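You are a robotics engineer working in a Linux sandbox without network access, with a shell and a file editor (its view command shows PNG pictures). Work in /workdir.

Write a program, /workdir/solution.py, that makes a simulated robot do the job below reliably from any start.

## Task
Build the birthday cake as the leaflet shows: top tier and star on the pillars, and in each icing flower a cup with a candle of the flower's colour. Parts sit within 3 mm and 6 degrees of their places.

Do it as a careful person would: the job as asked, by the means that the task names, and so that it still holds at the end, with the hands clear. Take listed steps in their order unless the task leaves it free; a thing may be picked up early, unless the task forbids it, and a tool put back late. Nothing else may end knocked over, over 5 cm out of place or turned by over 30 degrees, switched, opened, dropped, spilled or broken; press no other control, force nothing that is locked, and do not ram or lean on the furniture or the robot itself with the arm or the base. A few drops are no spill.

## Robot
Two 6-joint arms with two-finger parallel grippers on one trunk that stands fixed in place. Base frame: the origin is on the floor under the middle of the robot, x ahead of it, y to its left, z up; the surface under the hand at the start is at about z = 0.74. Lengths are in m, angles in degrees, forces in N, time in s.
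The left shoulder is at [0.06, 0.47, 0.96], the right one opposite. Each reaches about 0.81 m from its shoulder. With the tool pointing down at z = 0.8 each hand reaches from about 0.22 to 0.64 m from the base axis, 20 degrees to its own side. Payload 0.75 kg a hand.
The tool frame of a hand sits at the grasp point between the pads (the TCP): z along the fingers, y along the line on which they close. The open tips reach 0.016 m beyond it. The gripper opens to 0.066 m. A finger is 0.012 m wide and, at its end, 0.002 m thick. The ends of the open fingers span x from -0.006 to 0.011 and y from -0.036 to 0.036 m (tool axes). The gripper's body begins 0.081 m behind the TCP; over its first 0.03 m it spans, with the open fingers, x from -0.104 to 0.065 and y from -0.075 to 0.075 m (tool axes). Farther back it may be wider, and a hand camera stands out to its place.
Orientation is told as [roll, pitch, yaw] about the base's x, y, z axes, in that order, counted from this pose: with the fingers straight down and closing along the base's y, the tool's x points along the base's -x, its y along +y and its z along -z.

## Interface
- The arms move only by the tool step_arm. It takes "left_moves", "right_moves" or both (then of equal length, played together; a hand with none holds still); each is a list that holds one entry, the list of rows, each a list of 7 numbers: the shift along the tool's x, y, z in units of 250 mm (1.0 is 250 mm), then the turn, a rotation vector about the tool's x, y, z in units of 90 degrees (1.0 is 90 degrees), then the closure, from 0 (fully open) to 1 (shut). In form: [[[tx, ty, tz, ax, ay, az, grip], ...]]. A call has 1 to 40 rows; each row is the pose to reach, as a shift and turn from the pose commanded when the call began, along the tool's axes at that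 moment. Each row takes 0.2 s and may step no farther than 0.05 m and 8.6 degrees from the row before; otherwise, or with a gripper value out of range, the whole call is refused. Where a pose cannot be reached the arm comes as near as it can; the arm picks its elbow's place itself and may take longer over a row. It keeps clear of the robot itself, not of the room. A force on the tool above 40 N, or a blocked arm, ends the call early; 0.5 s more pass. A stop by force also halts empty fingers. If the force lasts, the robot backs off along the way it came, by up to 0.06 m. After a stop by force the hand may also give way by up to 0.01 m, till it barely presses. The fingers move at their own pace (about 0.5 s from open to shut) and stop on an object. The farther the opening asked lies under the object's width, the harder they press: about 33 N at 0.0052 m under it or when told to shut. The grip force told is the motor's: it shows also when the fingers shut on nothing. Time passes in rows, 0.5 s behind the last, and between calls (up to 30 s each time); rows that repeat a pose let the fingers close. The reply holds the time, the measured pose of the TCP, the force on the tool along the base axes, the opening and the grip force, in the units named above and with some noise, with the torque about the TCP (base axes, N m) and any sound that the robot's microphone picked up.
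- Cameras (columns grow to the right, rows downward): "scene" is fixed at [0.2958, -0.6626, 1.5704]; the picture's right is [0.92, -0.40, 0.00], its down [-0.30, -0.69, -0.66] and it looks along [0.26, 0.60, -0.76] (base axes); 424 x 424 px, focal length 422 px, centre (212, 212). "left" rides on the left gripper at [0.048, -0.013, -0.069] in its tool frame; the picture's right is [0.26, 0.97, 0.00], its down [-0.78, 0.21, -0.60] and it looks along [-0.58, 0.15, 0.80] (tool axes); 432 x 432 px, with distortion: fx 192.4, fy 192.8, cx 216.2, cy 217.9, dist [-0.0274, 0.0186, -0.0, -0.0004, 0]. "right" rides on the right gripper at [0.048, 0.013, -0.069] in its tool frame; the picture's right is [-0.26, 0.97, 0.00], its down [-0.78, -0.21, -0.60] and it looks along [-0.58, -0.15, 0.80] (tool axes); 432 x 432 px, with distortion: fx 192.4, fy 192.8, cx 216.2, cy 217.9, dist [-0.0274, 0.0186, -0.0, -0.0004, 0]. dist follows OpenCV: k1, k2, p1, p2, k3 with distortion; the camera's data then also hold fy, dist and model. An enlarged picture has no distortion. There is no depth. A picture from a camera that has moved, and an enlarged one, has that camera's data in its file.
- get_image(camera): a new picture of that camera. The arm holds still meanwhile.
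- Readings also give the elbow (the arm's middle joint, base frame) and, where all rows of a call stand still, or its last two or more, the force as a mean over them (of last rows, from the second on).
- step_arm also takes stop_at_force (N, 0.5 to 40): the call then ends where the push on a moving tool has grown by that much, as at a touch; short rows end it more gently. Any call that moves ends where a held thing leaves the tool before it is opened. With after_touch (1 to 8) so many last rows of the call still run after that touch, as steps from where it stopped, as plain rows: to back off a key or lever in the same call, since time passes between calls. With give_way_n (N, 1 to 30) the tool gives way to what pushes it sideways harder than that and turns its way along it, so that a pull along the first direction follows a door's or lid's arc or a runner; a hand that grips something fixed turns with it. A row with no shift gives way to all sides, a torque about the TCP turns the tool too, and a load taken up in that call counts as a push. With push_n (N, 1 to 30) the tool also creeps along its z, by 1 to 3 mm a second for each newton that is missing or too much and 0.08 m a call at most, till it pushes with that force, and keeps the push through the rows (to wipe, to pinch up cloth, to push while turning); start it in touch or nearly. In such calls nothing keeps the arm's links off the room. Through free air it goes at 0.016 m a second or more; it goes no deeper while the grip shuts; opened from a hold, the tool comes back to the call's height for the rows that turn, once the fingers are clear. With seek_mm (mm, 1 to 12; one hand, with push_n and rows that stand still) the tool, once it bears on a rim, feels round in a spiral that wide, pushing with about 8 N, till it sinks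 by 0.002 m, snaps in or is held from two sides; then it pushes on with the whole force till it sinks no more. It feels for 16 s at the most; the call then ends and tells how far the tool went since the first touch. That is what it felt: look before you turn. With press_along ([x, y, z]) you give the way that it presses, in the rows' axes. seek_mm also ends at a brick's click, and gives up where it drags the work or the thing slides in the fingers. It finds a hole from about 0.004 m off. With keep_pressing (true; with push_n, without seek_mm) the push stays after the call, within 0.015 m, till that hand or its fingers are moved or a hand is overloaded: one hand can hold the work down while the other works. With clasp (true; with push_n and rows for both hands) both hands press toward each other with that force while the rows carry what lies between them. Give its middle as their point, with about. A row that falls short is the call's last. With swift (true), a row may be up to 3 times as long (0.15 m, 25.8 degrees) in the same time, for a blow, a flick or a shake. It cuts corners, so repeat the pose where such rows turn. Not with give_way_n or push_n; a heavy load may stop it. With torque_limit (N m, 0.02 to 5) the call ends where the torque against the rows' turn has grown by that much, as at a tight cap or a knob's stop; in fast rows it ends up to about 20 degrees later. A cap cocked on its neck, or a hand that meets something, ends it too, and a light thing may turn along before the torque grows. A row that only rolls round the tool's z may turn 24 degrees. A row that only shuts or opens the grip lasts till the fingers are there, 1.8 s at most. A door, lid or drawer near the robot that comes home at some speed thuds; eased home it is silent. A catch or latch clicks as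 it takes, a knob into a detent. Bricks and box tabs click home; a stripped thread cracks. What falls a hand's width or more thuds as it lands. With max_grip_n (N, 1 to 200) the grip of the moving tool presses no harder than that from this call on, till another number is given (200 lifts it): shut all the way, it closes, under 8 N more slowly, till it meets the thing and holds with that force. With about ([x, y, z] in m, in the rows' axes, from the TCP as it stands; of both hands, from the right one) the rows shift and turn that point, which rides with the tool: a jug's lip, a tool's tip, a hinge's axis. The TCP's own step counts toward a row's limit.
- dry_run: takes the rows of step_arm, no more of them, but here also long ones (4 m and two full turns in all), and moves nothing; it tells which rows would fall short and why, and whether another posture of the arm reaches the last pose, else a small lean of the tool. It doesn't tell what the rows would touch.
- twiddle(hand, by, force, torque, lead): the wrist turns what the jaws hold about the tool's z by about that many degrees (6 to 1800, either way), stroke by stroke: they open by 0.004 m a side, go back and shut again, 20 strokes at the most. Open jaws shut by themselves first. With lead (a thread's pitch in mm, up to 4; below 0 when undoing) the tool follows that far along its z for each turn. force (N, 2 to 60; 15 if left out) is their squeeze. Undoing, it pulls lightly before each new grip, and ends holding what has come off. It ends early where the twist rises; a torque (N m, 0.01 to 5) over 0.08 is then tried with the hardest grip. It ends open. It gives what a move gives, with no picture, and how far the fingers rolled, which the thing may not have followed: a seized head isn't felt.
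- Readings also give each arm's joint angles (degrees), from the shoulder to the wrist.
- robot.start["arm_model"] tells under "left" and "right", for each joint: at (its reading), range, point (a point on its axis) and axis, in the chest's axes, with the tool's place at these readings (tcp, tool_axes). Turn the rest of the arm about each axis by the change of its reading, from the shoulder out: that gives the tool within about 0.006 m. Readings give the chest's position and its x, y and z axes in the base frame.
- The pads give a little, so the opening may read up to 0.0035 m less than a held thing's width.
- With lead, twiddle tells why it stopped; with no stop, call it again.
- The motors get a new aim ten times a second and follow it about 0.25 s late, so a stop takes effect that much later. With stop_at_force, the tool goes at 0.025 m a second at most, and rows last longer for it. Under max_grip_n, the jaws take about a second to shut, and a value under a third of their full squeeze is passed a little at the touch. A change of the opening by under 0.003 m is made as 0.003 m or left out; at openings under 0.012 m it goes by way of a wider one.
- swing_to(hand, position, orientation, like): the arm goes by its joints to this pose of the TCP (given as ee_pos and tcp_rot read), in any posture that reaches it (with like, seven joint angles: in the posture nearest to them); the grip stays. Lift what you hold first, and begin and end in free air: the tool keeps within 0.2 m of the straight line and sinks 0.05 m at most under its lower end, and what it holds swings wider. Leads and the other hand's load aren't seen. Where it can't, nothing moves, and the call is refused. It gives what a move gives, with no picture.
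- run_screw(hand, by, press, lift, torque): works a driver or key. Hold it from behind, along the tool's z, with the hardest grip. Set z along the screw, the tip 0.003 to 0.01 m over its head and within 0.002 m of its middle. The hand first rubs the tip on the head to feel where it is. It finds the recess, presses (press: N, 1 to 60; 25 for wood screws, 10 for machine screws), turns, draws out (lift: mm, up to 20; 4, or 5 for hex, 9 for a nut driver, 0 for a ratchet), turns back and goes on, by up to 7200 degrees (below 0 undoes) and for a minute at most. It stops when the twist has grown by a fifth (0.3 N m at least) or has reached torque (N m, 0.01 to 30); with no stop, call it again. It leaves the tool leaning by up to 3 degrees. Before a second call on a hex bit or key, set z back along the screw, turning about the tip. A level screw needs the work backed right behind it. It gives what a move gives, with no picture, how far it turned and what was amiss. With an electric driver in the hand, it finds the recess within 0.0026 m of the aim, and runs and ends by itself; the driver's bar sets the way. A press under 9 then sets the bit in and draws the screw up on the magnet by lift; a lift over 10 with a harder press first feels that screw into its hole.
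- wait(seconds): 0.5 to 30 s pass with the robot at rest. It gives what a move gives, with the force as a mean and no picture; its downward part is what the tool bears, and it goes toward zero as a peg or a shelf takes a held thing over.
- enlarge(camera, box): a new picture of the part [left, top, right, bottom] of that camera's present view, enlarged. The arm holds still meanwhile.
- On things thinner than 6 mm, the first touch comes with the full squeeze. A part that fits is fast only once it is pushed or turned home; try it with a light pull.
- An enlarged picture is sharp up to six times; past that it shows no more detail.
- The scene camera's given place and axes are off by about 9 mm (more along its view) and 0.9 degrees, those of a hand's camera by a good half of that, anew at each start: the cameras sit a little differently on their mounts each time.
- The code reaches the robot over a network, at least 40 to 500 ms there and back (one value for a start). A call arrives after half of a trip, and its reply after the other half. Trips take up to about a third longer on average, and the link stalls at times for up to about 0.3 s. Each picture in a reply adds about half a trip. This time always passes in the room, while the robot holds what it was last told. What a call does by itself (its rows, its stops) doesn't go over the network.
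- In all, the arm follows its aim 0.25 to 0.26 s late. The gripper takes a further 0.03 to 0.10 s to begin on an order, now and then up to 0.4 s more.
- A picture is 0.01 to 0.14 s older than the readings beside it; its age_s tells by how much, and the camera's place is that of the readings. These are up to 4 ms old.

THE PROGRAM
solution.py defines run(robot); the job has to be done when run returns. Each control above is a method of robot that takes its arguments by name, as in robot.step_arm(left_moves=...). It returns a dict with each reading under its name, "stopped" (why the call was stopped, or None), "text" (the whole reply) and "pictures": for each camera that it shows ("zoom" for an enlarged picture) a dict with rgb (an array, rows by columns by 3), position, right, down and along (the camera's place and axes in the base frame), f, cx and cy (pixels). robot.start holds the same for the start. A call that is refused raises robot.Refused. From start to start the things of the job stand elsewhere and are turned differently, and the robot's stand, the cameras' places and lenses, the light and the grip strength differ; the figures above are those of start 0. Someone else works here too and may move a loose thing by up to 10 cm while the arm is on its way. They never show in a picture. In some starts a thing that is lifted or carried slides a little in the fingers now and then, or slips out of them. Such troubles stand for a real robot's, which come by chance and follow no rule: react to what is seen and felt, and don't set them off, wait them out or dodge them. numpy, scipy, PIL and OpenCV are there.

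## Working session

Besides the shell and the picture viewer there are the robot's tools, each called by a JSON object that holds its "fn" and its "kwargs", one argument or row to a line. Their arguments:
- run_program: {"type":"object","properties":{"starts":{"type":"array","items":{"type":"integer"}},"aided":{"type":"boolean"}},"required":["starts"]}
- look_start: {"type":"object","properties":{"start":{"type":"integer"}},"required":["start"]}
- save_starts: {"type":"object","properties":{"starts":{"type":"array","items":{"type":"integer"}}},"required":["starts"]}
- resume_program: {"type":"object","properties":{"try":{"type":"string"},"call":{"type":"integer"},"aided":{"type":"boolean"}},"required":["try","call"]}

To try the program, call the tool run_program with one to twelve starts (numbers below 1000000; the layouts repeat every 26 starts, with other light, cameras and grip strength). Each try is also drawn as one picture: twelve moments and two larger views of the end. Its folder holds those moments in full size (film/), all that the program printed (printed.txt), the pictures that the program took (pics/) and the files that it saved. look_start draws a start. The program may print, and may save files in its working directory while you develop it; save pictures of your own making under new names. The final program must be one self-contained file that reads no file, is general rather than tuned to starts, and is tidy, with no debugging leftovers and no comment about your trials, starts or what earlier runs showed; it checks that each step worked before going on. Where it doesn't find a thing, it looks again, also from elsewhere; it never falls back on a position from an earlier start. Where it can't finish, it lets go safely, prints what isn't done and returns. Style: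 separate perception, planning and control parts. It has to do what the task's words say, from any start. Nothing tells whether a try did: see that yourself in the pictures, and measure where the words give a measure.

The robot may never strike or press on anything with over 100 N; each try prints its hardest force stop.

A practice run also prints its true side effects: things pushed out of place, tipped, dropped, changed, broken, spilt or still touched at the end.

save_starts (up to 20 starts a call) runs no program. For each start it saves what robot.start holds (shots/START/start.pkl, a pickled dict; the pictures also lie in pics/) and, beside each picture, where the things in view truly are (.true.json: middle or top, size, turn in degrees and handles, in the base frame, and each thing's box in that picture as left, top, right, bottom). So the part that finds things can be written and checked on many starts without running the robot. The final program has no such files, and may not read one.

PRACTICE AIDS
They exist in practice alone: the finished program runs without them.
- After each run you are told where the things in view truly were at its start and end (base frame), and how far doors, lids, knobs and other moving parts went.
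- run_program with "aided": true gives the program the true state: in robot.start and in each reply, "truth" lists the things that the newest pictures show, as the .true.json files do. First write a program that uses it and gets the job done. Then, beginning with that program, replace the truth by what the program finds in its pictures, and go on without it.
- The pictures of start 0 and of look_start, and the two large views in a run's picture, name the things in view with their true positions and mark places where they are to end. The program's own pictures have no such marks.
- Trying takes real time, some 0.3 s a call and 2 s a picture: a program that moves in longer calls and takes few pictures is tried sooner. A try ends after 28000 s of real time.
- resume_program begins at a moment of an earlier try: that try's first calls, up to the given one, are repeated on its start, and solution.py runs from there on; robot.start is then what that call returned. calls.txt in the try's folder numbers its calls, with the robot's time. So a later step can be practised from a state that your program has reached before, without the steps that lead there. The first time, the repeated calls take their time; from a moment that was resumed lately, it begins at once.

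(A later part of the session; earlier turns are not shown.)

```bash
cd /workdir; cat src/k_job.py src/i_scout.py
```

```text
class Job:
    """Builds the cake move by move, and gets over setbacks."""

    STEPS, SETBACKS = 160, 45

    def __init__(self, robot):
        self.rig, self.world = Rig(robot), World()
        self.pilot = Pilot(self.rig, self.world)
        self.scout = Scout(self.pilot)
        self.handler = Handler(self.scout)
        self.setbacks, self.surveys = 0, 0
        self.tries_with_load, self.passes = 0, 0    # since the held part was taken; passes from hand to hand
        self.cake_in_doubt, self.inspected = False, False
        self.pusher = None    # the arm that has pushed the cake since it was last seen

    def build(self):
        for _ in range(self.STEPS):
            self.pilot.site = None
            try:
                if self.setbacks > self.SETBACKS or not self.advance():
                    return
            except (Trouble, np.linalg.LinAlgError) as trouble:
                self.note(trouble)

    def note(self, trouble):
        print(f"Setback: {trouble}.")
        LOG('SETBACK', str(trouble))
        self.setbacks += 1
        self.cake_in_doubt |= isinstance(trouble, CakeMoved)
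        if self.pilot.site is not None:
            self.world.failures.append(self.pilot.site)
        if isinstance(trouble, Lost):
            self.world.loose = [part for part in self.world.loose if part is not trouble.part]
            self.world.lost.append(trouble.part)

    def advance(self):
        """Does the next thing that is due; returns False if there is none."""
        world, places = self.world, self.world.open_places()
        holder = next((arm for arm in self.rig.arms if arm.load), None)
        if world.cake_home is None:
            with self.pilot.keeping_off(LOW_THINGS):
                self.scout.calibrate()
        elif self.pusher:
            if not self.scout.look_for_cake(self.pusher, (0.2, 0.25), 0.03):
                self.scout.locate_cake(self.pusher)
            self.pusher = None
        elif self.cake_in_doubt:
            self.follow_cake(holder)
        elif holder:
            self.carry_out(self.way_on(holder, places))
        elif world.lost:
            with self.pilot.keeping_off(LOW_THINGS):
                self.scout.search(world.lost.pop())
        elif places and not world.parts_for(places[0]):
            self.supply(places[0])
        elif places:
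            self.carry_out(self.plan(lambda planner: planner.next_move(places)))
        elif not self.inspected:
            self.scout.inspect()
            self.inspected = True
        elif not world.cake_is_home():
            self.carry_out(self.plan(lambda planner: planner.push(world.cake_home, 0.09)))
        else:
            return False
        return True

    def supply(self, place):
        """Looks over the table for a part for a place, each time from elsewhere; in the end, gives the place up."""
        if self.surveys == len(SURVEY_DISTANCES) or self.world.missing(place) <= 0:
            return self.world.give_up(place)
        self.surveys += 1
        with self.pilot.keeping_off(LOW_THINGS):
            self.scout.survey(SURVEY_DISTANCES[self.surveys - 1], fallen=self.surveys > 1)
        CHECKPOINT('surveyed')

    def plan(self, question):
        return easiest(self.rig.arms, self.world, question)

    def way_on(self, arm, places):
        """What to do with a part in a hand: put it in, pass it on, fetch the cake nearer, or lay it down."""
        part = arm.load
        places = [place for place in places if place.takes(part)]
        questions = [lambda planner: (planner.onward(arm, places)
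                                      or planner.patience >= self.passes and planner.handover(places, part)),
                     Planner.fetch_cake,
                     lambda planner: part.kind.rolls and planner.handover([], part)]
        self.tries_with_load += 1
        for question in questions if places and self.tries_with_load < (9 if part.kind.rolls else 5) else ():
            with contextlib.suppress(Trouble):
                return self.plan(question)
        return self.plan(lambda planner: planner.setting_down(arm))

    def carry_out(self, move):
        CHECKPOINT('move')
        if isinstance(move, Push):
            LOG('PUSH', move.arm.hand, move.way / MM)
            self.pusher = move.arm
            return self.handler.push(move)
        LOG('TRANSFER', move.arm.hand, move.part.name, move.part.centre / MM, move.place or ('HAND' if move.sequel else 'LAY'), move.goal[:3, 3] / MM, float(move.cost), (move.part.kind.grips + move.part.kind.other_grips).index(move.grip))
        if not move.arm.load:
            self.tries_with_load, self.passes = 0 if move.sequel else 1, 0
            self.handler.take(move)
        if move.place:
            self.handler.put(move)
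        elif move.sequel:
            self.handler.hand_over(move)
            self.passes += 1
        else:
            self.handler.lay(move)

    def follow_cake(self, holder):
        """Finds the cake again; a long way that someone else has moved it is not to be undone."""
        world, before = self.world, self.world.cake.pose[:3, 3].copy()
        self.scout.locate_cake(self.rig.other(holder) if holder else self.pilot.nearest_arm(before))
        self.cake_in_doubt = False
        if length(way := world.cake.pose[:3, 3] - before) > 0.04:
            world.cake_home = world.cake_home + way

    def finish(self):
        """Lays down what is still held, takes the hands clear, and tells what is not done."""
        for arm in self.rig.arms:
            with contextlib.suppress(Trouble):
                if arm.load:
                    self.handler.lay(self.plan(lambda planner: planner.setting_down(arm)))
            with contextlib.suppress(Trouble):
                self.pilot.go_home(arm)
        undone = [str(place) for place in self.world.places if not place.part]
        undone += ["looking the cake over"] * (not self.inspected)
        undone += ["setting the cake back"] * (self.world.cake_home is not None and not self.world.cake_is_home())
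        print(f"Not done: {', '.join(undone)}." if undone else "The cake is built.")


def run(robot):
    job = Job(robot)
    job.build()
    job.finish()


# ======================================================================================
# The job: getting about, and looking for things
# ======================================================================================

class CakeMoved(Trouble):
    """The cake is not where it was."""


class Pilot:
    """Leads the arms through the free room."""

    def __init__(self, rig, world):
        self.rig, self.world = rig, world
        self.site = None    # the tool pose of the latest fine work
        self.zones = []     # room that the hands keep out of for the time being

    def obstacles(self, arm):
        return self.world.around() + self.world.backdrop + self.zones + arm_things(self.rig.other(arm))

    def go(self, arm, goal):
        """Goes to a posture; the other arm makes way if it has to, unless it is showing a part."""
        other = self.rig.other(arm)
        if np.abs(goal - arm.q).max() < 1 * DEG:
            return
        if other.load and goal is not arm.home:
            return self.travel(arm, goal)
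        with contextlib.suppress(NoWay):
            if room(arm, goal, arm_things(other)) > 0.01:
                return self.travel(arm, goal)
        self.travel(other, other.home)
        self.travel(arm, goal)

    def travel(self, arm, goal):
        if travel_time(goal, arm.q) > 0.05:
            self.get_clear(arm)
        self.rig.travel(arm, route(arm, goal, self.obstacles(arm)))

    def get_clear(self, arm):
        """Draws a hand slowly out of a tight spot."""
        obstacles = self.obstacles(arm)
        for q in way_out(arm, arm.q, obstacles)[1:] if room(arm, arm.q, obstacles) < 3 * MM else ():
            LOG('   clear', room(arm, arm.q, obstacles) / MM)
            self.rig.travel(arm, [q], 0.012)
            if room(arm, arm.q, obstacles) > 6 * MM:
                break

    def go_home(self, arm):
        self.go(arm, arm.home)

    def has_room_to_open(self, arm, opening):
        return opening < arm.opening + 2 * MM or room(arm, arm.q, self.obstacles(arm), opening) > 4 * MM

    def open(self, arm, opening):
        """Opens an empty hand; at home, if there is no room for that here."""
        if not self.has_room_to_open(arm, opening):
            self.go_home(arm)
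        self.rig.open(arm, opening)

    @contextlib.contextmanager
    def keeping_off(self, shape, pose=np.eye(4)):
        """Keeps the hands out of some room in which there may be things unseen."""
        self.zones.append(Thing("zone", shape, pose))
        try:
            for arm in self.rig.arms:
                if room(arm, arm.q, self.zones) < 0:
                    self.go_home(arm)
            yield
        finally:
            self.zones.pop()

    def hover(self, arm, tool, height):
        """Goes to a height over a tool pose, ready for fine work."""
        self.site = tool
        arm.guess_command()
        self.go(arm, arm.postures(shift(height * Z) @ tool))
        self.rig.resume(arm)

    def go_to_look(self, arm, postures):
        """Goes to one of the first few postures that can be reached."""
        for q in itertools.islice(postures, 0, 16, 4):
            with contextlib.suppress(NoWay):
                self.go(arm, q)
                if arm.closure == 1 and not arm.load and self.has_room_to_open(arm, FULL_OPENING):
                    self.rig.open(arm, FULL_OPENING)
                return
        raise NoWay(f"the {arm.hand} camera cannot be brought to look there")

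    def face(self, arm, target, distances):
        """Brings the camera to look steeply down at a point."""
        q, eyes = viewpoints(arm, target, distances)
        cost = travel_time(q, arm.q) + 2 * np.maximum(0, 0.8 - unit(eyes - target)[:, 2])
        self.go_to_look(arm, (q[index] for index in first_with_room(arm, q, cost, self.obstacles(arm))))

    def watch(self, arm, points, steepness, other_eyes=(), distances=(0.15, 0.19, 0.24), reserved=()):
        """Brings the camera to where points show well, and not as they do from other eyes.

        The arm stays out of the reserved room, which is given as things.
        """
        obstacles = [*self.obstacles(arm), *reserved]
        scenery = self.world.things() + arm_things(self.rig.other(arm))[:3]
        self.go_to_look(arm, good_viewpoints(arm, points, distances, steepness, obstacles, scenery, other_eyes))

    def nearest_arm(self, point):
        """The arm on the side of a point; the other one is sent out of its way."""
        arm = min(self.rig.arms, key=lambda arm: length(arm.kinematics.shoulder - point))
        self.make_way(arm, point)
        return arm

    def make_way(self, arm, point):
        if length(self.rig.other(arm).tool[:3, 3] - point) < 0.35:
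            self.go_home(self.rig.other(arm))


SURVEY_DISTANCES = [(0.26, 0.33), (0.21, 0.26), (0.3, 0.38), (0.18, 0.22), (0.24, 0.3), (0.2, 0.34)]


class Scout:
    """Finds the things on the table, and finds them again."""

    def __init__(self, pilot):
        self.pilot, self.rig, self.world = pilot, pilot.rig, pilot.world

    def calibrate(self):
        """Finds the cake, and learns the errors of both arms by looking at it from all sides."""
        pilot, cake, (left, right) = self.pilot, self.world.cake, self.rig.arms
        calibration = Calibration(self.rig.arms)
        for arm in self.rig.arms:
            self.rig.open(arm, FULL_OPENING)
            pilot.go_home(arm)
        for arm, wanted in ((right, 9), (left, 9), (right, 1)):
            got = 0
            for _ in range(3):
                self.search_cake(arm, calibration)
                for q in varied_viewpoints(arm, cake.pose[:3, 3], pilot.obstacles(arm), wanted - got):
                    pilot.go(arm, q)
                    view = self.rig.picture(arm, cake.pose[:3, 3], 0.11)
                    got += self.take_sighting(arm, calibration, view, cake.pose[:3, 3], 0.06)
                if got >= 0.8 * wanted:
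                    break
            else:
                raise Trouble(f"the {arm.hand} arm could not be calibrated")
            LOG('calibrated', arm.hand, got, len(calibration.cakes), np.log(arm.balance) * 100)
            pilot.go_home(arm)
        self.world.cake_home = cake.pose[:3, 3].copy()

    def search_cake(self, arm, calibration):
        world = self.world
        spots = [] if world.cake.pose is None else [world.cake.pose[:2, 3]]
        for x, y in spots + [(0.42, -0.1), (0.54, -0.08), (0.45, 0.08), (0.45, -0.28), (0.32, 0.0), (0.62, 0.1)]:
            target = np.array([x, y, CAKE_TOP])
            self.pilot.face(arm, target, (0.3, 0.36))
            if self.take_sighting(arm, calibration, self.rig.picture(arm), target, 0.25):
                world.backdrop = [Thing("backdrop", BACKDROP, shift(X * world.cake.pose[0, 3]))]
                return
        raise Trouble("the cake was not found")

    def take_sighting(self, arm, calibration, view, around, spread):
        cake = self.world.cake
        match, rough = cake_by_colour([view], around, spread)
        guess = sight_cake(view, facing_like(rough, cake.pose)) if match > 0.35 else None
        if guess:
            earlier = sum(sighting[0] is arm for sighting in calibration.sightings)
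            allowed = max(0.012, 0.05 - 0.01 * earlier)
            moved = cake.pose is None or length(guess.thing.pose[:3, 3] - cake.pose[:3, 3]) > allowed
            calibration.add(arm, view, guess, moved)
            cake.pose = calibration.solve()
        return guess is not None

    def overview(self, middle, spread, distances, count):
        """Views from above of a square of the table."""
        middle, views = np.r_[middle[:2], BOARD_TOP], []
        arm = self.pilot.nearest_arm(middle)
        for q in covering_viewpoints(arm, middle, spread, distances, self.pilot.obstacles(arm), count):
            self.pilot.go(arm, q)
            views.append(self.rig.picture(arm))
        LOG('overview', *views)
        return views

    def survey(self, distances, fallen):
        """Looks over the table on both sides of the cake, and examines what may be a missing part."""
        world, views = self.world, []
        for side in (1, -1):
            views += self.overview(world.cake.pose[:3, 3] + 0.32 * side * Y, 0.24, distances, 5)
        world.fixtures = max([ROBOT_BODY] + find_fixtures(views, world.cake), world.fixtures, key=len)
        world.table_edge = world.table_edge or find_table_edge(views, world.named("board", "cake"))
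        LOG('fixtures', *[f.name for f in world.fixtures[1:]], world.table_edge)
        if world.named("leaflet"):
            world.backdrop = []
        for step in sorted(world.steps, key=lambda step: -step[0].kind.shape.radius):
            if world.missing(step[0]) > 0:
                self.gather(step[0], views, (world.table_edge - 0.02, -0.75), (0.9, 0.75), fallen)

    def gather(self, place, views, low, high, fallen=False):
        """Examines what looks like a missing part for a place, till none is missing."""
        misses = 0
        for vote, point in candidates(views, self.world, place.name, place.colour, low, high, fallen):
            if self.world.missing(place) <= 0 or misses == 4:
                break
            if clearance(self.world.loose, point) > 2 * MM:
                part = self.examine(place.name, point)
                LOG('examined', place, float(vote), point / MM, part and part.colour, part is not None)
                if part:
                    self.world.loose.append(part)
                misses += part is None

    def examine(self, name, point, spread=0.012):
        """The part that close views from several sides show at a point, or None."""
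        kind, world, views = KINDS[name], self.world, []
        arm = self.pilot.nearest_arm(point)
        for steepness in (0.8, 0.7, 0.55, 0.7):
            try:
                self.pilot.watch(arm, point[None] + 5 * MM * Z, steepness, [view.eye for view in views[-2:]])
            except NoWay:
                return None
            views.append(self.rig.picture(arm, point, kind.shape.radius + spread))
            if len(views) > 1:
                guess = fit_part(name, resting_poses(world, kind, point), views[-3:], world.things(), spread)
                part, middle = guess.thing, apply(guess.thing.pose, kind.middle)
                LOG('  fit', guess)
                if guess.score > 0.68 and guess.seen > 70 and length((middle - point)[:2]) < 1.5 * spread:
                    LOG('examine', *views, extra=[part])
                    part.colour = colour_of(part, views) if name == "candle" else None
                    return part if clearance(world.loose, part.centre) > 2 * MM else None
                if guess.score < 0.4 and guess.seen > 70:
                    break
                point = middle
        LOG('examine', *views, extra=[part])
        return None

    def locate_cake(self, arm):
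        """Finds the cake after it has been moved by an unknown way: from well above it, then from near."""
        with self.pilot.keeping_off(NEAR_CAKE, self.world.cake.pose):
            if not any(self.look_for_cake(arm, (0.3, 0.36), spread) for spread in (0.06, 0.14, 0.2, 0.1)):
                raise Trouble("the cake was not found")
        self.look_for_cake(arm, (0.2, 0.25), 0.01)

    def look_for_cake(self, arm, distances, spread):
        """Looks from a new side at where the cake should be, and sets its pose; returns whether it showed."""
        expected = self.world.cake.pose
        self.pilot.watch(arm, apply(expected, FLOWERS), 0.85, [arm.eye] * (spread > 0.06), distances)
        view = self.rig.picture(arm, expected[:3, 3], 0.09 + spread)
        guess = fit_cake(self.world, view, spread)
        LOG('cake', guess, difference(guess.thing.pose, expected), view)
        if found := guess.score > 0.68 and guess.seen > 60:
            self.world.move_cake(guess.thing.pose)
        return found

    def confirm(self, arm, part):
        """Checks that a loose part is still about where it was seen; corrects its pose, and returns the change."""
        view = self.rig.picture(arm, part.centre, part.shape.radius + 8 * MM)
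        guess = fit_again(part, [view], self.world.around([part]))
        LOG('confirm', guess, difference(guess.thing.pose, part.pose), view)
        if guess.seen > 20 and guess.score < 0.55:
            raise Lost(part, "is no longer where it was")
        before, part.pose = part.pose, guess.thing.pose
        if not part.kind.symmetry:
            part.pose = part.pose @ turn(Z, -yaw_of(inverse(before) @ part.pose))
        return difference(part.pose @ shift(part.kind.middle), before @ shift(part.kind.middle))

    def both_views(self, part, place):
        """What the two cameras show of a part and the place for it."""
        middle = (part.centre + self.world.seat(place)[:3, 3]) / 2
        return [self.rig.picture(arm, middle, max(0.055, part.shape.radius + 0.015)) for arm in self.rig.arms]

    def measure(self, guess, place, views):
        """Refines a guess of a part together with what bears it in its place."""
        cake = self.world.cake
        bases = [Guess(cake, (1, 1, 0.3), (0.05, 0.05, 0.5), pivot=cake.pose[:3, 3])]
        if place.support:
            bases.append(Guess(place.support.part, (1, 1, 0.5), 0.5))
        before, fitted = cake.pose, {each.thing for each in [guess] + bases}
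        refine([guess] + bases, views, self.world.things() + [arm.load for arm in self.rig.arms if arm.load])
        for part in set(self.world.seated()) - fitted:
            part.pose = cake.pose @ inverse(before) @ part.pose
        LOG('measure', *[x for g in [guess] + bases for x in (g, g.departure())], *views[-2:])
        if sum(base.seen for base in bases) > 40 and all(base.score < 0.35 for base in bases):
            raise CakeMoved("the cake is no longer where it was")

    def post_watcher(self, arm, place, other_eyes=()):
        """Brings the other camera to see a held part over its place, across the plane in which it can swing."""
        part, seat = arm.load, self.world.seat(place)
        shown = apply(seat, part.kind.watched)
        in_plane = shown.mean(0) + np.cross(arm.tool[:3, 1], Z)
        lowered = letting_go(arm, shift((seat - part.pose)[2, 3] * Z) @ arm.tool)
        self.pilot.watch(self.rig.other(arm), shown, 0.5, [arm.eye, in_plane, *other_eyes],
                         (0.17, 0.21, 0.26, 0.32), lowered)

    def measure_held(self, arm, place, thorough=False):
        """Measures a held part and its place; if thorough, from a further side where two views leave doubt."""
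        part, views = arm.load, []
        for _ in range(1 + thorough):
            if views:
                self.post_watcher(arm, place, [self.rig.other(arm).eye])
            views += self.both_views(part, place)
            part.pose = fit_held(part, arm.tool, views, self.world.things()).thing.pose
            guess = Guess(part, (2, 0.7, 2), (1.5, 4, 1.5), arm.tool[:3, :3], apply(arm.tool, PADS))
            self.measure(guess, place, views)
            LOG('slid', difference(part.pose, arm.tool @ arm.hold), 'doubt', float(guess.doubt(part.kind.tip) / MM))
            if guess.score > 0.5 and guess.doubt(part.kind.tip) < 0.33 * MM:
                break
        if guess.score < 0.4:
            raise Trouble(f"the {part.name} does not show well in the fingers")
        arm.hold = inverse(arm.tool) @ part.pose

    def measure_offered(self, giver, taker):
        """Measures a part in one hand; returns the shift to where the other arm has it."""
        part = giver.load
        views = [self.rig.picture(arm, part.centre, part.shape.radius + 0.015) for arm in (giver, taker)]
        guess, mismatch = fit_offered(part, giver.tool, *views)
        LOG('offered', guess, difference(guess.thing.pose, part.pose), mismatch / MM, *views, extra=[guess.thing])
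        if guess.score < 0.6:
            raise Trouble(f"the {part.name} does not show well in the fingers")
        part.pose, giver.hold = guess.thing.pose, inverse(giver.tool) @ guess.thing.pose
        return mismatch

    def check_seat(self, place):
        """Sees that a place's part sits as it should; if not, it counts as loose or lost."""
        part, expected = place.part, place.part.pose
        for look in range(3):
            part.pose = expected
            if look:
                self.surround(apply(expected, part.kind.middle))
            guess = Guess(part, 2, 3)
            self.measure(guess, place, self.both_views(part, place))
            if guess.score > 0.45 and self.world.is_seat(place, part.pose):
                return
        self.reject(place, guess)

    def reject(self, place, guess):
        """Counts a place's part as loose, or as lost if the last fit does not show it."""
        part = place.part
        self.world.vacate(place)
        if guess.score < 0.6:
            raise Lost(part, "is not seen in its place")
        part.pose = guess.thing.pose
        self.world.loose.append(part)
        raise Trouble(f"the {place} does not sit right")

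    def surround(self, point):
        """Brings both cameras to look at a point from new sides."""
        eyes = [arm.eye for arm in self.rig.arms]
        for arm in self.rig.arms:
            with contextlib.suppress(NoWay):
                self.pilot.watch(arm, point[None], 0.6, eyes[-2:])
            eyes.append(arm.eye)

    def look_over(self, places, middle, radius):
        """Views places from four sides; returns those whose parts seem amiss, each with its fit."""
        views = []
        for _ in range(2):
            self.surround(middle)
            views += [self.rig.picture(arm, middle, radius) for arm in self.rig.arms]
        fits = zip(places, fit_seated(self.world, places, views))
        LOG('inspected', *views)
        return [(place, fit) for place, fit in fits if LOG('fit', place, fit) or fit.seen > 40
                and (fit.score < 0.6 or not self.world.is_seat(place, fit.thing.pose, 4 * MM))]

    def inspect(self):
        """Looks over the upper parts of the finished cake, and more closely at those that seem amiss."""
        upper = [place for place in self.world.places if place.part and place.name not in ("pillar", "cup")]
        for suspect, _ in self.look_over(upper, self.world.cake.pose[:3, 3] + 0.05 * Z, 0.1):
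            for place, fit in self.look_over([suspect], apply(suspect.part.pose, suspect.kind.middle), 0.06):
                if fit.score > 0.7:
                    self.reject(place, fit)
                self.check_seat(place)

    def search(self, part):
        """Looks for a part that was lost: where it was last, round about, and all over the table."""
        world, point = self.world, apply(part.pose, part.kind.middle)
        place = next(place for place in world.places if place.takes(part))
        if point[2] < BOARD_TOP + 0.04 and (found := self.examine(part.name, point)):
            world.loose.append(found)
        for spread, distances in ((0.13, (0.18, 0.22)), (0.25, (0.24, 0.3))):
            if world.missing(place) > 0:
                views = self.overview(point, spread, distances, 4)
                self.gather(place, views, point[:2] - 1.3 * spread, point[:2] + 1.3 * spread, True)
```

```bash
cd /workdir; cat src/j_handling.py src/h_control.py
```

```text
# ======================================================================================
# The job: handling the parts and the cake
# ======================================================================================

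class Handler:
    """Takes the parts, puts them in or lays them down, and pushes the cake."""

    def __init__(self, scout):
        self.scout, self.pilot, self.rig, self.world = scout, scout.pilot, scout.rig, scout.world

    def take(self, transfer):
        """Takes a loose part, and lifts it."""
        rig, arm, part, grip = self.rig, transfer.arm, transfer.part, transfer.grip
        self.pilot.make_way(arm, part.centre)
        self.pilot.open(arm, grip.opening)
        self.pilot.hover(arm, on_its_rest(part) @ transfer.grasp, part.kind.rise)
        change = self.scout.confirm(arm, part)
        if length(change[:3]) > 5 * MM or length(change[3:]) > 6 * DEG:
            raise Trouble(f"a {part.name} has shifted")
        if not self.seize(transfer, part.pose, -Z, 7 * MM):
            self.let_go(arm, grip.opening, part.kind.rise)
            raise Lost(part, "could not be taken")
        self.world.loose.remove(part)
        if not rig.draw_out(arm, part.kind.rise):
            part.snags += 1
            self.world.loose.append(part)
            self.let_go(arm, grip.opening, part.kind.rise)
            raise Trouble(f"a {part.name} sticks in its hole")

    def seize(self, transfer, pose, ahead, leeway):
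        """Brings the open fingers round a part at a pose and shuts them; returns whether they hold it.

        They may be held up short of it by a leeway.
        """
        arm, part, goal = transfer.arm, transfer.part, pose @ transfer.grasp
        left = self.rig.approach(arm, PADS, goal, ahead)
        if left > leeway:
            LOG('blocked', part.name, difference(arm.tool, goal))
            return False
        if left > 2 * MM:
            LOG('eased', float(left / MM))
            self.rig.ease(arm, shift(-(left + 0.5 * MM) * ahead) @ goal)
        self.rig.shut(arm, part.kind.squeeze)
        LOG('gripped', part.name, difference(arm.tool, goal), arm.opening)
        if transfer.grip.is_met_at(arm.opening):
            within_pads = difference(inverse(arm.tool) @ goal, np.eye(4)) * [1, 0, 1, 0, 1, 0]
            arm.load, arm.grip, arm.hold = part, transfer.grip, twist(within_pads) @ inverse(transfer.grasp)
        return arm.load is part

    def hand_over(self, giving):
        """Passes the held part to the other hand, in the air."""
        rig, giver, part = self.rig, giving.arm, giving.part
        taking, pose = self.meet(giving)
        taker = taking.arm
        rig.open(taker, taking.grip.opening)
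        taken = self.seize(taking, pose, (pose @ taking.grasp)[:3, 2], 4 * MM)
        leaving = giver if taken else taker
        rig.open(leaving, (giving if taken else taking).grip.opening)
        rig.line(leaving, leaving.tool @ STAND_OFF)
        self.pilot.go_home(leaving)
        if not taken:
            raise Trouble(f"the {part.name} could not be handed over")

    def meet(self, giving):
        """Brings the empty hand before the part in the other one; returns how and where it is to take it."""
        giver, part, taking, taker = giving.arm, giving.part, giving.sequel, giving.sequel.arm
        self.pilot.go_home(taker)
        self.rig.open(taker, taking.grip.opening)
        self.pilot.hover(giver, giving.goal @ inverse(giver.hold), 0.0)
        for _ in range(3):
            self.pilot.hover(taker, part.pose @ taking.grasp @ STAND_OFF, 0.0)
            mismatch = self.scout.measure_offered(giver, taker)
            taking = easiest(self.rig.arms, self.world, lambda planner: planner.receiving(giving))
            change = difference(part.pose @ taking.grasp @ STAND_OFF, taker.tool)
            LOG('meet', change, float(taking.cost))
            if length(change[:3]) < 12 * MM and length(change[3:]) < 12 * DEG:
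                return taking, shift(mismatch) @ part.pose
        raise Trouble(f"the hands could not be brought together at the {part.name}")

    def let_go(self, arm, opening, rise):
        """Opens the fingers, and draws them up past the part by steps that keep them off it."""
        start = arm.tool
        self.rig.open(arm, opening)
        for share in (0.15, 0.4, 0.7, 1.0):
            self.rig.line(arm, shift(share * rise * Z) @ start)

    def lay(self, transfer):
        """Lays the held part down, and sees where it has come to rest."""
        arm, part = transfer.arm, transfer.part
        tool = shift(1 * MM * Z) @ transfer.goal @ inverse(arm.hold)
        self.pilot.make_way(arm, tool[:3, 3])
        self.pilot.hover(arm, tool, part.kind.rise)
        self.rig.approach(arm, PADS, tool)
        LOG('laid', difference(arm.tool, tool))
        part.pose = shift((transfer.goal - part.pose)[2, 3] * Z) @ part.pose
        part.was_laid, arm.load = True, None
        self.world.loose.append(part)
        self.let_go(arm, arm.grip.opening, part.kind.rise)
        self.scout.confirm(arm, part)

    def put(self, transfer):
        """Puts the held part in its place, and sees that it sits."""
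        arm, part, place = transfer.arm, transfer.part, transfer.place
        turned = self.align(transfer)
        if not self.insert(arm, place, turned):
            self.rig.line(arm, shift(part.kind.rise * Z) @ self.world.seat(place) @ turned @ inverse(arm.hold))
            raise Trouble(f"the {place} did not go in")
        part.pose, place.part = self.world.seat(place) @ turned, part
        self.let_go(arm, arm.grip.opening, part.kind.rise)
        self.scout.check_seat(place)

    def align(self, transfer):
        """Brings the held part over its place, seen by both cameras; returns its turn in the place."""
        arm, part, place, rise = transfer.arm, transfer.part, transfer.place, transfer.part.kind.rise
        watcher, cake = self.rig.other(arm), self.world.cake
        for _ in range(3):
            turned = turn(Z, yaw_of(transfer.goal) - yaw_of(cake.pose))
            self.pilot.hover(arm, transfer.goal @ inverse(arm.hold), rise)
            self.scout.post_watcher(arm, place)
            self.scout.measure_held(arm, place)
            planned = self.world.seat(place) @ turned
            transfer = easiest(self.rig.arms, self.world, lambda planner: planner.onward(arm, [place], planned))
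            change = difference(shift(rise * Z) @ transfer.goal, part.pose)
            clear = room(watcher, watcher.q, letting_go(arm, transfer.goal @ inverse(arm.hold))) > 0
            if clear and length(change[:3]) < 10 * MM and length(change[3:]) < 8 * DEG:
                return turn(Z, yaw_of(transfer.goal) - yaw_of(cake.pose))
        raise Trouble(f"the {part.name} could not be brought over its place")

    def insert(self, arm, place, turned):
        """Feeds the held part down into its place; returns whether it went in."""
        rig, part, depth = self.rig, arm.load, place.kind.depth

        def over_seat(height):
            return shift(height * Z) @ self.world.seat(place) @ turned

        for gap in (0.013, 0.009):
            rig.line(arm, over_seat(depth + gap) @ inverse(arm.hold))
        self.scout.measure_held(arm, place, thorough=True)
        LOG('aligned', difference(part.pose, over_seat(depth + gap)))
        if lean_of(part.pose) > 4 * DEG:
            return False
        tip, point = part.kind.tip, apply(arm.hold, part.kind.tip)
        if not rig.aim_at(arm, point, apply(over_seat(depth), tip)):
            return False
        left = rig.feed(arm, point, apply(over_seat(-1 * MM), tip), 0.004) - 1 * MM
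        LOG('in', left / MM, difference(part.pose, over_seat(0)))
        return left < 0.45 * depth

    def push(self, push):
        """Slides the cake by its foil."""
        rig, arm, ahead, cake = self.rig, push.arm, unit(push.way), self.world.cake
        back, gone = shift(-PUSH_GAP * ahead), 0.0
        self.pilot.go_home(rig.other(arm))
        rig.shut(arm)
        self.pilot.hover(arm, back @ push.tool, PUSH_RISE)
        if rig.approach(arm, FINGERTIP, back @ push.tool) < 3 * MM:
            gone = rig.shove(arm, FINGERTIP, push.tool, push.way)
            self.world.move_cake(shift(ahead * max(0.0, gone - 2 * MM)) @ cake.pose)
            rig.ease(arm, back @ shift(gone * ahead + 2 * MM * Z) @ push.tool)
        rig.lift(arm, PUSH_RISE)
        if gone < min(0.015, length(push.way) / 2):
            raise Trouble("the cake could not be pushed")


# ======================================================================================
# Control: the arms with their soft, sticking joints, and their cameras
# ======================================================================================

GIVE = np.array([1.7, 0.0, 0.75, 2.8, 1.2, 0.0]) * DEG    # of each joint to a push on the cake, per metre of lever


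class Lost(Trouble):
    """A part is not where it was, in the fingers or on the table."""

    def __init__(self, part, message):
        super().__init__(f"a {part.name} {message}")
        self.part = part


class Arm:
    """What is known of one arm: its readings, what it was last told, and what it holds."""

    def __init__(self, hand, readings):
        self.hand, self.kinematics = hand, Kinematics(hand)
        self.home = np.array([-10 if hand == "left" else 10, -15, 92, 0, 88, 0]) * DEG
        self.q, self.closure, self.squeeze = None, 0.0, 200
        self.load, self.hold = None, None    # a held part, and its pose in the tool frame
        self.grip = None                     # how it is held
        self.camera_offsets = []             # of the camera's told place from the readings
        self.lens, self.balance = readings["pictures"][hand], None
        self.update(readings)
        self.guess_command()

    def update(self, readings):
        told = Rotation.from_euler("xyz", readings[f"{self.hand}_tcp_rot"], degrees=True).as_matrix()
        tool = make_pose(told, readings[f"{self.hand}_ee_pos"]) @ TOOL_DOWN
        self.q = self.kinematics.read(readings[f"{self.hand}_joint angles"], tool)
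        self.opening = readings[f"{self.hand}_opening"]

    def guess_command(self):
        """After a stop the command is not known exactly; the next journey sets it anew."""
        self.command = self.kinematics.nominal(self.q - self.kinematics.friction(self.q).mean(0))
        self.sure, self.band_errors = False, np.zeros((2, 6))

    @property
    def tool(self):
        return self.kinematics.tool(self.q)

    @property
    def eye(self):
        return apply(self.tool, self.kinematics.eye()[:3, 3])

    @property
    def aim(self):
        return self.kinematics.nominal_joints(self.command)

    @property
    def held_down(self):
        """How far the tool is below where friction alone could keep it."""
        free = self.aim + np.clip(self.q - self.aim, *self.kinematics.friction(self.q))
        return (self.kinematics.tool(free) - self.tool)[2, 3]

    def levers(self, point):
        """How a point of the tool moves with each joint (rows)."""
        places = apply(self.kinematics.tool(self.q + np.vstack([np.zeros(6), np.eye(6) * 1e-4])), point)
        return (places[1:] - places[0]) / 1e-4

    def postures(self, tools):
        """Joint readings for tool poses, even a little outside the working ranges."""
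        q = self.kinematics.nominal_joints(inverse(self.kinematics.base()) @ np.array(tools))
        if np.isnan(q).any():
            raise Trouble(f"the {self.hand} arm cannot reach so far")
        return q - self.kinematics.errors[:6]

    def band(self, q):
        return [edge + error for edge, error in zip(self.kinematics.friction(q), self.band_errors)]

    def learn_band(self, moved):
        """A joint that has just moved rests at the trailing edge of its friction band."""
        off, (low, high) = self.q - self.aim, self.band(self.q)
        trailing = [(moved > 0.08 * DEG) & (2 * off < low + high), (moved < -0.08 * DEG) & (2 * off > low + high)]
        trust = np.where([off < low, off > high], 0.8, 0.4 * np.array(trailing))
        self.band_errors = np.clip(self.band_errors + trust * (off - [low, high]), -1.5 * DEG, 1.5 * DEG)
        if np.abs(moved).max() > 8 * DEG:
            self.band_errors *= 0.3

    def aims_for(self, postures):
        """Aims that draw the joints through the postures in spite of weight and friction."""
        postures = np.vstack([self.q, postures])
        low, high = self.band(postures)
        shares = [np.clip((self.q - self.aim - low[0]) / (high[0] - low[0]), 0, 1)]
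        for step in np.diff(postures, axis=0):
            shares.append(np.clip(shares[-1] - step / (0.1 * DEG), 0, 1))
        return (postures - low - np.array(shares) * (high - low))[1:]

    def command_for(self, point, goal):
        """The command, shifted but not turned, that brings a point of the tool towards a goal."""
        probes = np.vstack([np.zeros(3), np.eye(3) * MM])
        aims = self.kinematics.nominal_joints(shift(probes) @ self.command)
        by_shift, by_joint, way = (aims[1:] - aims[0]).T / MM, self.levers(point).T, goal - apply(self.tool, point)
        off, (low, high), step = self.q - aims[0], self.band(self.q), np.zeros(3)
        for _ in range(30):
            pulled = off - by_shift @ step
            moved = np.clip(pulled, np.minimum(low, off), np.maximum(high, off)) - pulled
            step += 0.6 * (way - by_joint @ moved)
        if not np.isfinite(step).all():
            raise Trouble(f"the {self.hand} arm is at the end of its reach")
        return shift(step) @ self.command

    def true_camera(self, told):
        """The true pose of the camera for the pose that a picture is told with."""
        return self.kinematics.tool(self.joints_at(told)) @ self.kinematics.eye()

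    def joints_at(self, told):
        offset = np.median(self.camera_offsets, axis=0)
        return self.kinematics.nominal_joints(shift(-offset) @ told @ inverse(self.kinematics.mount))


def told_pose(picture):
    axes = np.array([picture["right"], picture["down"], picture["along"]]).T
    return make_pose(Rotation.from_matrix(axes).as_matrix(), picture["position"])


class Rig:
    """Moves the arms and takes their pictures."""

    def __init__(self, robot):
        self.robot = robot
        self.arms = [Arm(hand, robot.start) for hand in HANDS]
        self.moves = 0

    def other(self, arm):
        return self.arms[arm is self.arms[0]]

    def call(self, name, **arguments):
        try:
            reply = getattr(self.robot, name)(**arguments)
        except self.robot.Refused as refusal:
            raise Trouble(f"{name} was refused: {refusal}") from None
        if "left_ee_pos" in reply:
            self.moves += 1
            for arm in self.arms:
                arm.update(reply)
                if arm.load:
                    arm.load.pose = arm.tool @ arm.hold
        return reply

    def play(self, commands, **options):
        """Sends rows of commanded poses, given for one arm or, equally many, for both."""
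        for first in range(0, len(next(iter(commands.values()))), 40):
            moves, before = {}, {arm: arm.q for arm in commands}
            for arm, poses in commands.items():
                poses = np.array(poses[first:first + 40])
                steps = difference(inverse(arm.command) @ poses, np.eye(4)) / np.repeat([0.25, np.pi / 2], 3)
                moves[f"{arm.hand}_moves"] = [np.c_[steps, [arm.closure] * len(steps)].tolist()]
            reply = self.call("step_arm", **moves, **options)
            for arm, poses in commands.items():
                arm.command = poses[first:first + 40][-1]
                arm.learn_band(arm.q - before[arm])
                if reply["stopped"] or "out of reach" in reply["text"]:
                    arm.guess_command()
            for arm in self.arms:
                if arm.load and not arm.grip.is_met_at(arm.opening, 0.3):
                    part, arm.load = arm.load, None
                    raise Lost(part, "slipped out of the fingers")
            if reply["stopped"]:
                raise Trouble(f"the arm was stopped: {reply['stopped']}")
            for arm in commands if "out of reach" in reply["text"] else ():
                self.resume(arm)

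    def rows(self, arm, postures, pace):
        """Commanded poses that lead through the postures at a pace (metres a row)."""
        aims = np.vstack([arm.aim, arm.aims_for(postures)])
        aims = np.vstack([np.linspace(a, b, 4, endpoint=False) for a, b in zip(aims, aims[1:])] + [aims[-1]])
        poses = arm.kinematics.nominal(aims)
        steps = difference(poses[1:], poses[:-1])
        effort = np.max([length(steps[:, :3]) / pace, length(steps[:, 3:]) / (8 * DEG),
                         np.abs(np.diff(aims, axis=0)).max(1) / (12 * DEG)], axis=0)
        effort = np.r_[0, np.cumsum(effort + 1e-9)]
        at = np.linspace(0, effort[-1], int(effort[-1]) + 2)[1:]
        return list(arm.kinematics.nominal(np.stack([np.interp(at, effort, a) for a in aims.T], -1)))

    def travel(self, arm, waypoints, pace=0.045):
        """Goes through free air, evenly by the joints from each posture to the next."""
        self.resume(arm)
        for goal in waypoints:
            self.play({arm: self.rows(arm, np.linspace(arm.q, goal, 12)[1:], pace)})

    def resume(self, arm):
        """Makes the command known again by naming a pose where the arm stands."""
        if not arm.sure:
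            aim = arm.q - arm.kinematics.friction(arm.q).mean(0)
            pose = arm.kinematics.nominal(aim)
            angles = Rotation.from_matrix((pose @ TOOL_DOWN)[:3, :3]).as_euler("xyz", degrees=True)
            self.call("swing_to", hand=arm.hand, position=pose[:3, 3].tolist(), orientation=angles.tolist(),
                      like=np.insert(np.degrees(aim * arm.kinematics.signs), 2, 0).tolist())
            arm.command, arm.sure = pose, True

    def line(self, arm, goal, pace=0.012):
        """Moves the tool straight to a pose."""
        start = arm.tool
        way = difference(goal, start)
        shares = np.linspace(0, 1, int(length(way[:3]) / 0.004) + 3)[1:]
        self.play({arm: self.rows(arm, arm.postures([nudged(start, way * s) for s in shares]), pace)})

    def lift(self, arm, height, pace=0.012):
        self.line(arm, shift(height * Z) @ arm.tool, pace)

    def draw_out(self, arm, height):
        """Lifts a held part, at first by short steps; returns False, with the part set back, if it sticks."""
        start = arm.tool
        for step in np.array([2, 3, 4, 4, 4]) * MM:
            self.line(arm, shift(((arm.tool - start)[2, 3] + step) * Z) @ start, 0.008)
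            LOG('   up', difference(arm.tool, start)[:3] / MM, float(arm.held_down / MM))
            if arm.held_down > 8 * MM:
                self.ease(arm, start)
                return False
        self.line(arm, shift(height * Z) @ start, 0.008)
        return True

    def ease(self, arm, goal):
        """Moves the tool to a pose nearby, and no longer presses or pulls."""
        arm.band_errors = np.zeros((2, 6))
        self.line(arm, goal)

    def shove(self, arm, point, touch, way):
        """Pushes the cake along a level way from the tool pose of the touch; returns how far it went.

        The joints are braced for the push, and the point of the tool is aimed a little low, most where the
        load sets in. The push ends early where that point rises or is held up.
        """
        ahead, gone, lag = unit(way), 0.0, 0.0
        self.line(arm, touch)
        for count in range(40):
            if count < 2:
                arm.band_errors -= GIVE / 2 * (arm.levers(point) @ ahead)
            step, before = min(6 * MM, length(way) - gone), gone
            self.line(arm, shift((gone + step) * ahead - (4.5 if count == 1 else 3) * MM * Z) @ touch)
            off = apply(arm.tool, point) - apply(touch, point)
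            gone = off @ ahead
            lag = max(0.0, lag + step - 1.3 * (gone - before))
            LOG('   shove', (off - gone * ahead) / MM, float(gone / MM), float(lag / MM))
            if gone > length(way) - 2 * MM or off[2] > 3 * MM or lag > 0.02:
                break
        return gone

    def creep(self, arm, point, goal, step):
        """One fine step of a point of the tool, steering sideways for a goal; returns where it is then."""
        here = apply(arm.tool, point)
        aside = goal - here - (goal - here) @ unit(step) * unit(step)
        way = arm.command_for(point, here + step + 0.6 * aside)[:3, 3] - arm.command[:3, 3]
        count = int(length(way) / 0.006) + 1
        self.play({arm: [shift(way * (n + 1) / count) @ arm.command for n in range(count)]})
        return apply(arm.tool, point)

    def feed(self, arm, point, goal, stride, ahead=-Z):
        """Feeds a point of the tool ahead to a goal, steering sideways; returns the way that is left.

        The joints never turn back. A tool that falls behind is bearing on something, and ends it.
        """
        left, lag = (goal - apply(arm.tool, point)) @ ahead, 0.0
        for _ in range(40):
            if left < 0.6 * MM or lag > 4 * MM:
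                break
            step, before = min(left, np.clip(left / 2, 2 * MM, stride)), left
            here = self.creep(arm, point, goal, step * ahead)
            left = (goal - here) @ ahead
            lag = max(0.0, lag + step - 1.3 * (before - left))
            LOG('   down', (here - goal) / MM, lag / MM)
        return left

    def approach(self, arm, point, goal, ahead=-Z):
        """Comes up to a tool pose along a direction; returns the way that is left."""
        way = (goal - arm.tool)[:3, 3] @ ahead
        for gone in (0.007, 0.014):
            self.line(arm, shift((gone - way) * ahead) @ goal)
        return self.feed(arm, point, apply(goal, point), 0.01, ahead)

    def aim_at(self, arm, point, mouth):
        """Steers a point of the tool down to just over the mouth of a hole; returns whether it got there."""
        start = shift(mouth + 9 * MM * Z - apply(arm.tool, point)) @ arm.tool
        for _ in range(40):
            off, turned = apply(arm.tool, point) - mouth, length(difference(arm.tool, start)[3:]) > 3 * DEG
            LOG('   centre', off / MM, *['T'] * int(turned))
            if off[2] < 3.2 * MM and length(off[:2]) < 0.8 * MM and not turned:
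                return True
            if off[2] < 1.5 * MM or turned:
                self.line(arm, start)
            else:
                self.creep(arm, point, mouth, -Z * np.clip(0.4 * (off[2] - 2 * MM), 0.5 * MM, 2 * MM))
        return False

    def open(self, arm, opening):
        arm.load, arm.closure = None, float(np.clip(1 - opening / FULL_OPENING, 0, 1))
        self.play({arm: [arm.command] * 2})

    def shut(self, arm, squeeze=200):
        options = {"max_grip_n": squeeze} if squeeze != arm.squeeze else {}
        arm.closure, arm.squeeze = 1.0, squeeze
        self.play({arm: [arm.command] * 2}, **options)

    def picture(self, arm, target=None, radius=0.0):
        """A view from an arm's camera: the whole of it, or enlarged round a ball."""
        if target is None:
            picture = self.call("get_image", camera=arm.hand)["pictures"][arm.hand]
        else:
            whole = View(arm.lens, arm.tool @ arm.kinematics.eye())
            pixels = whole.project(target + radius * np.vstack([whole.pose[:3, :2].T, -whole.pose[:3, :2].T]))
            half = np.clip(np.ptp(pixels, axis=0).max() / 2, 36, whole.size.min() / 2)
            middle = np.clip(pixels.mean(0), half, whole.size - half)
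            box = np.rint(np.r_[middle - half, middle + half]).astype(int).tolist()
            picture = self.call("enlarge", camera=arm.hand, box=box)["pictures"]["zoom"]
        told = told_pose(picture)
        arm.camera_offsets.append(told[:3, 3] - (arm.kinematics.nominal(arm.q) @ arm.kinematics.mount)[:3, 3])
        hands = [thing for a in self.arms for thing in arm_things(a, a.q, a.opening)]
        view = View(picture, arm.true_camera(told), (arm.hand, self.moves), hands)
        if arm.balance is None and target is None:
            arm.balance = colour_balance(view)
        view.told, view.balance = told, view.balance if arm.balance is None else arm.balance
        return view
```

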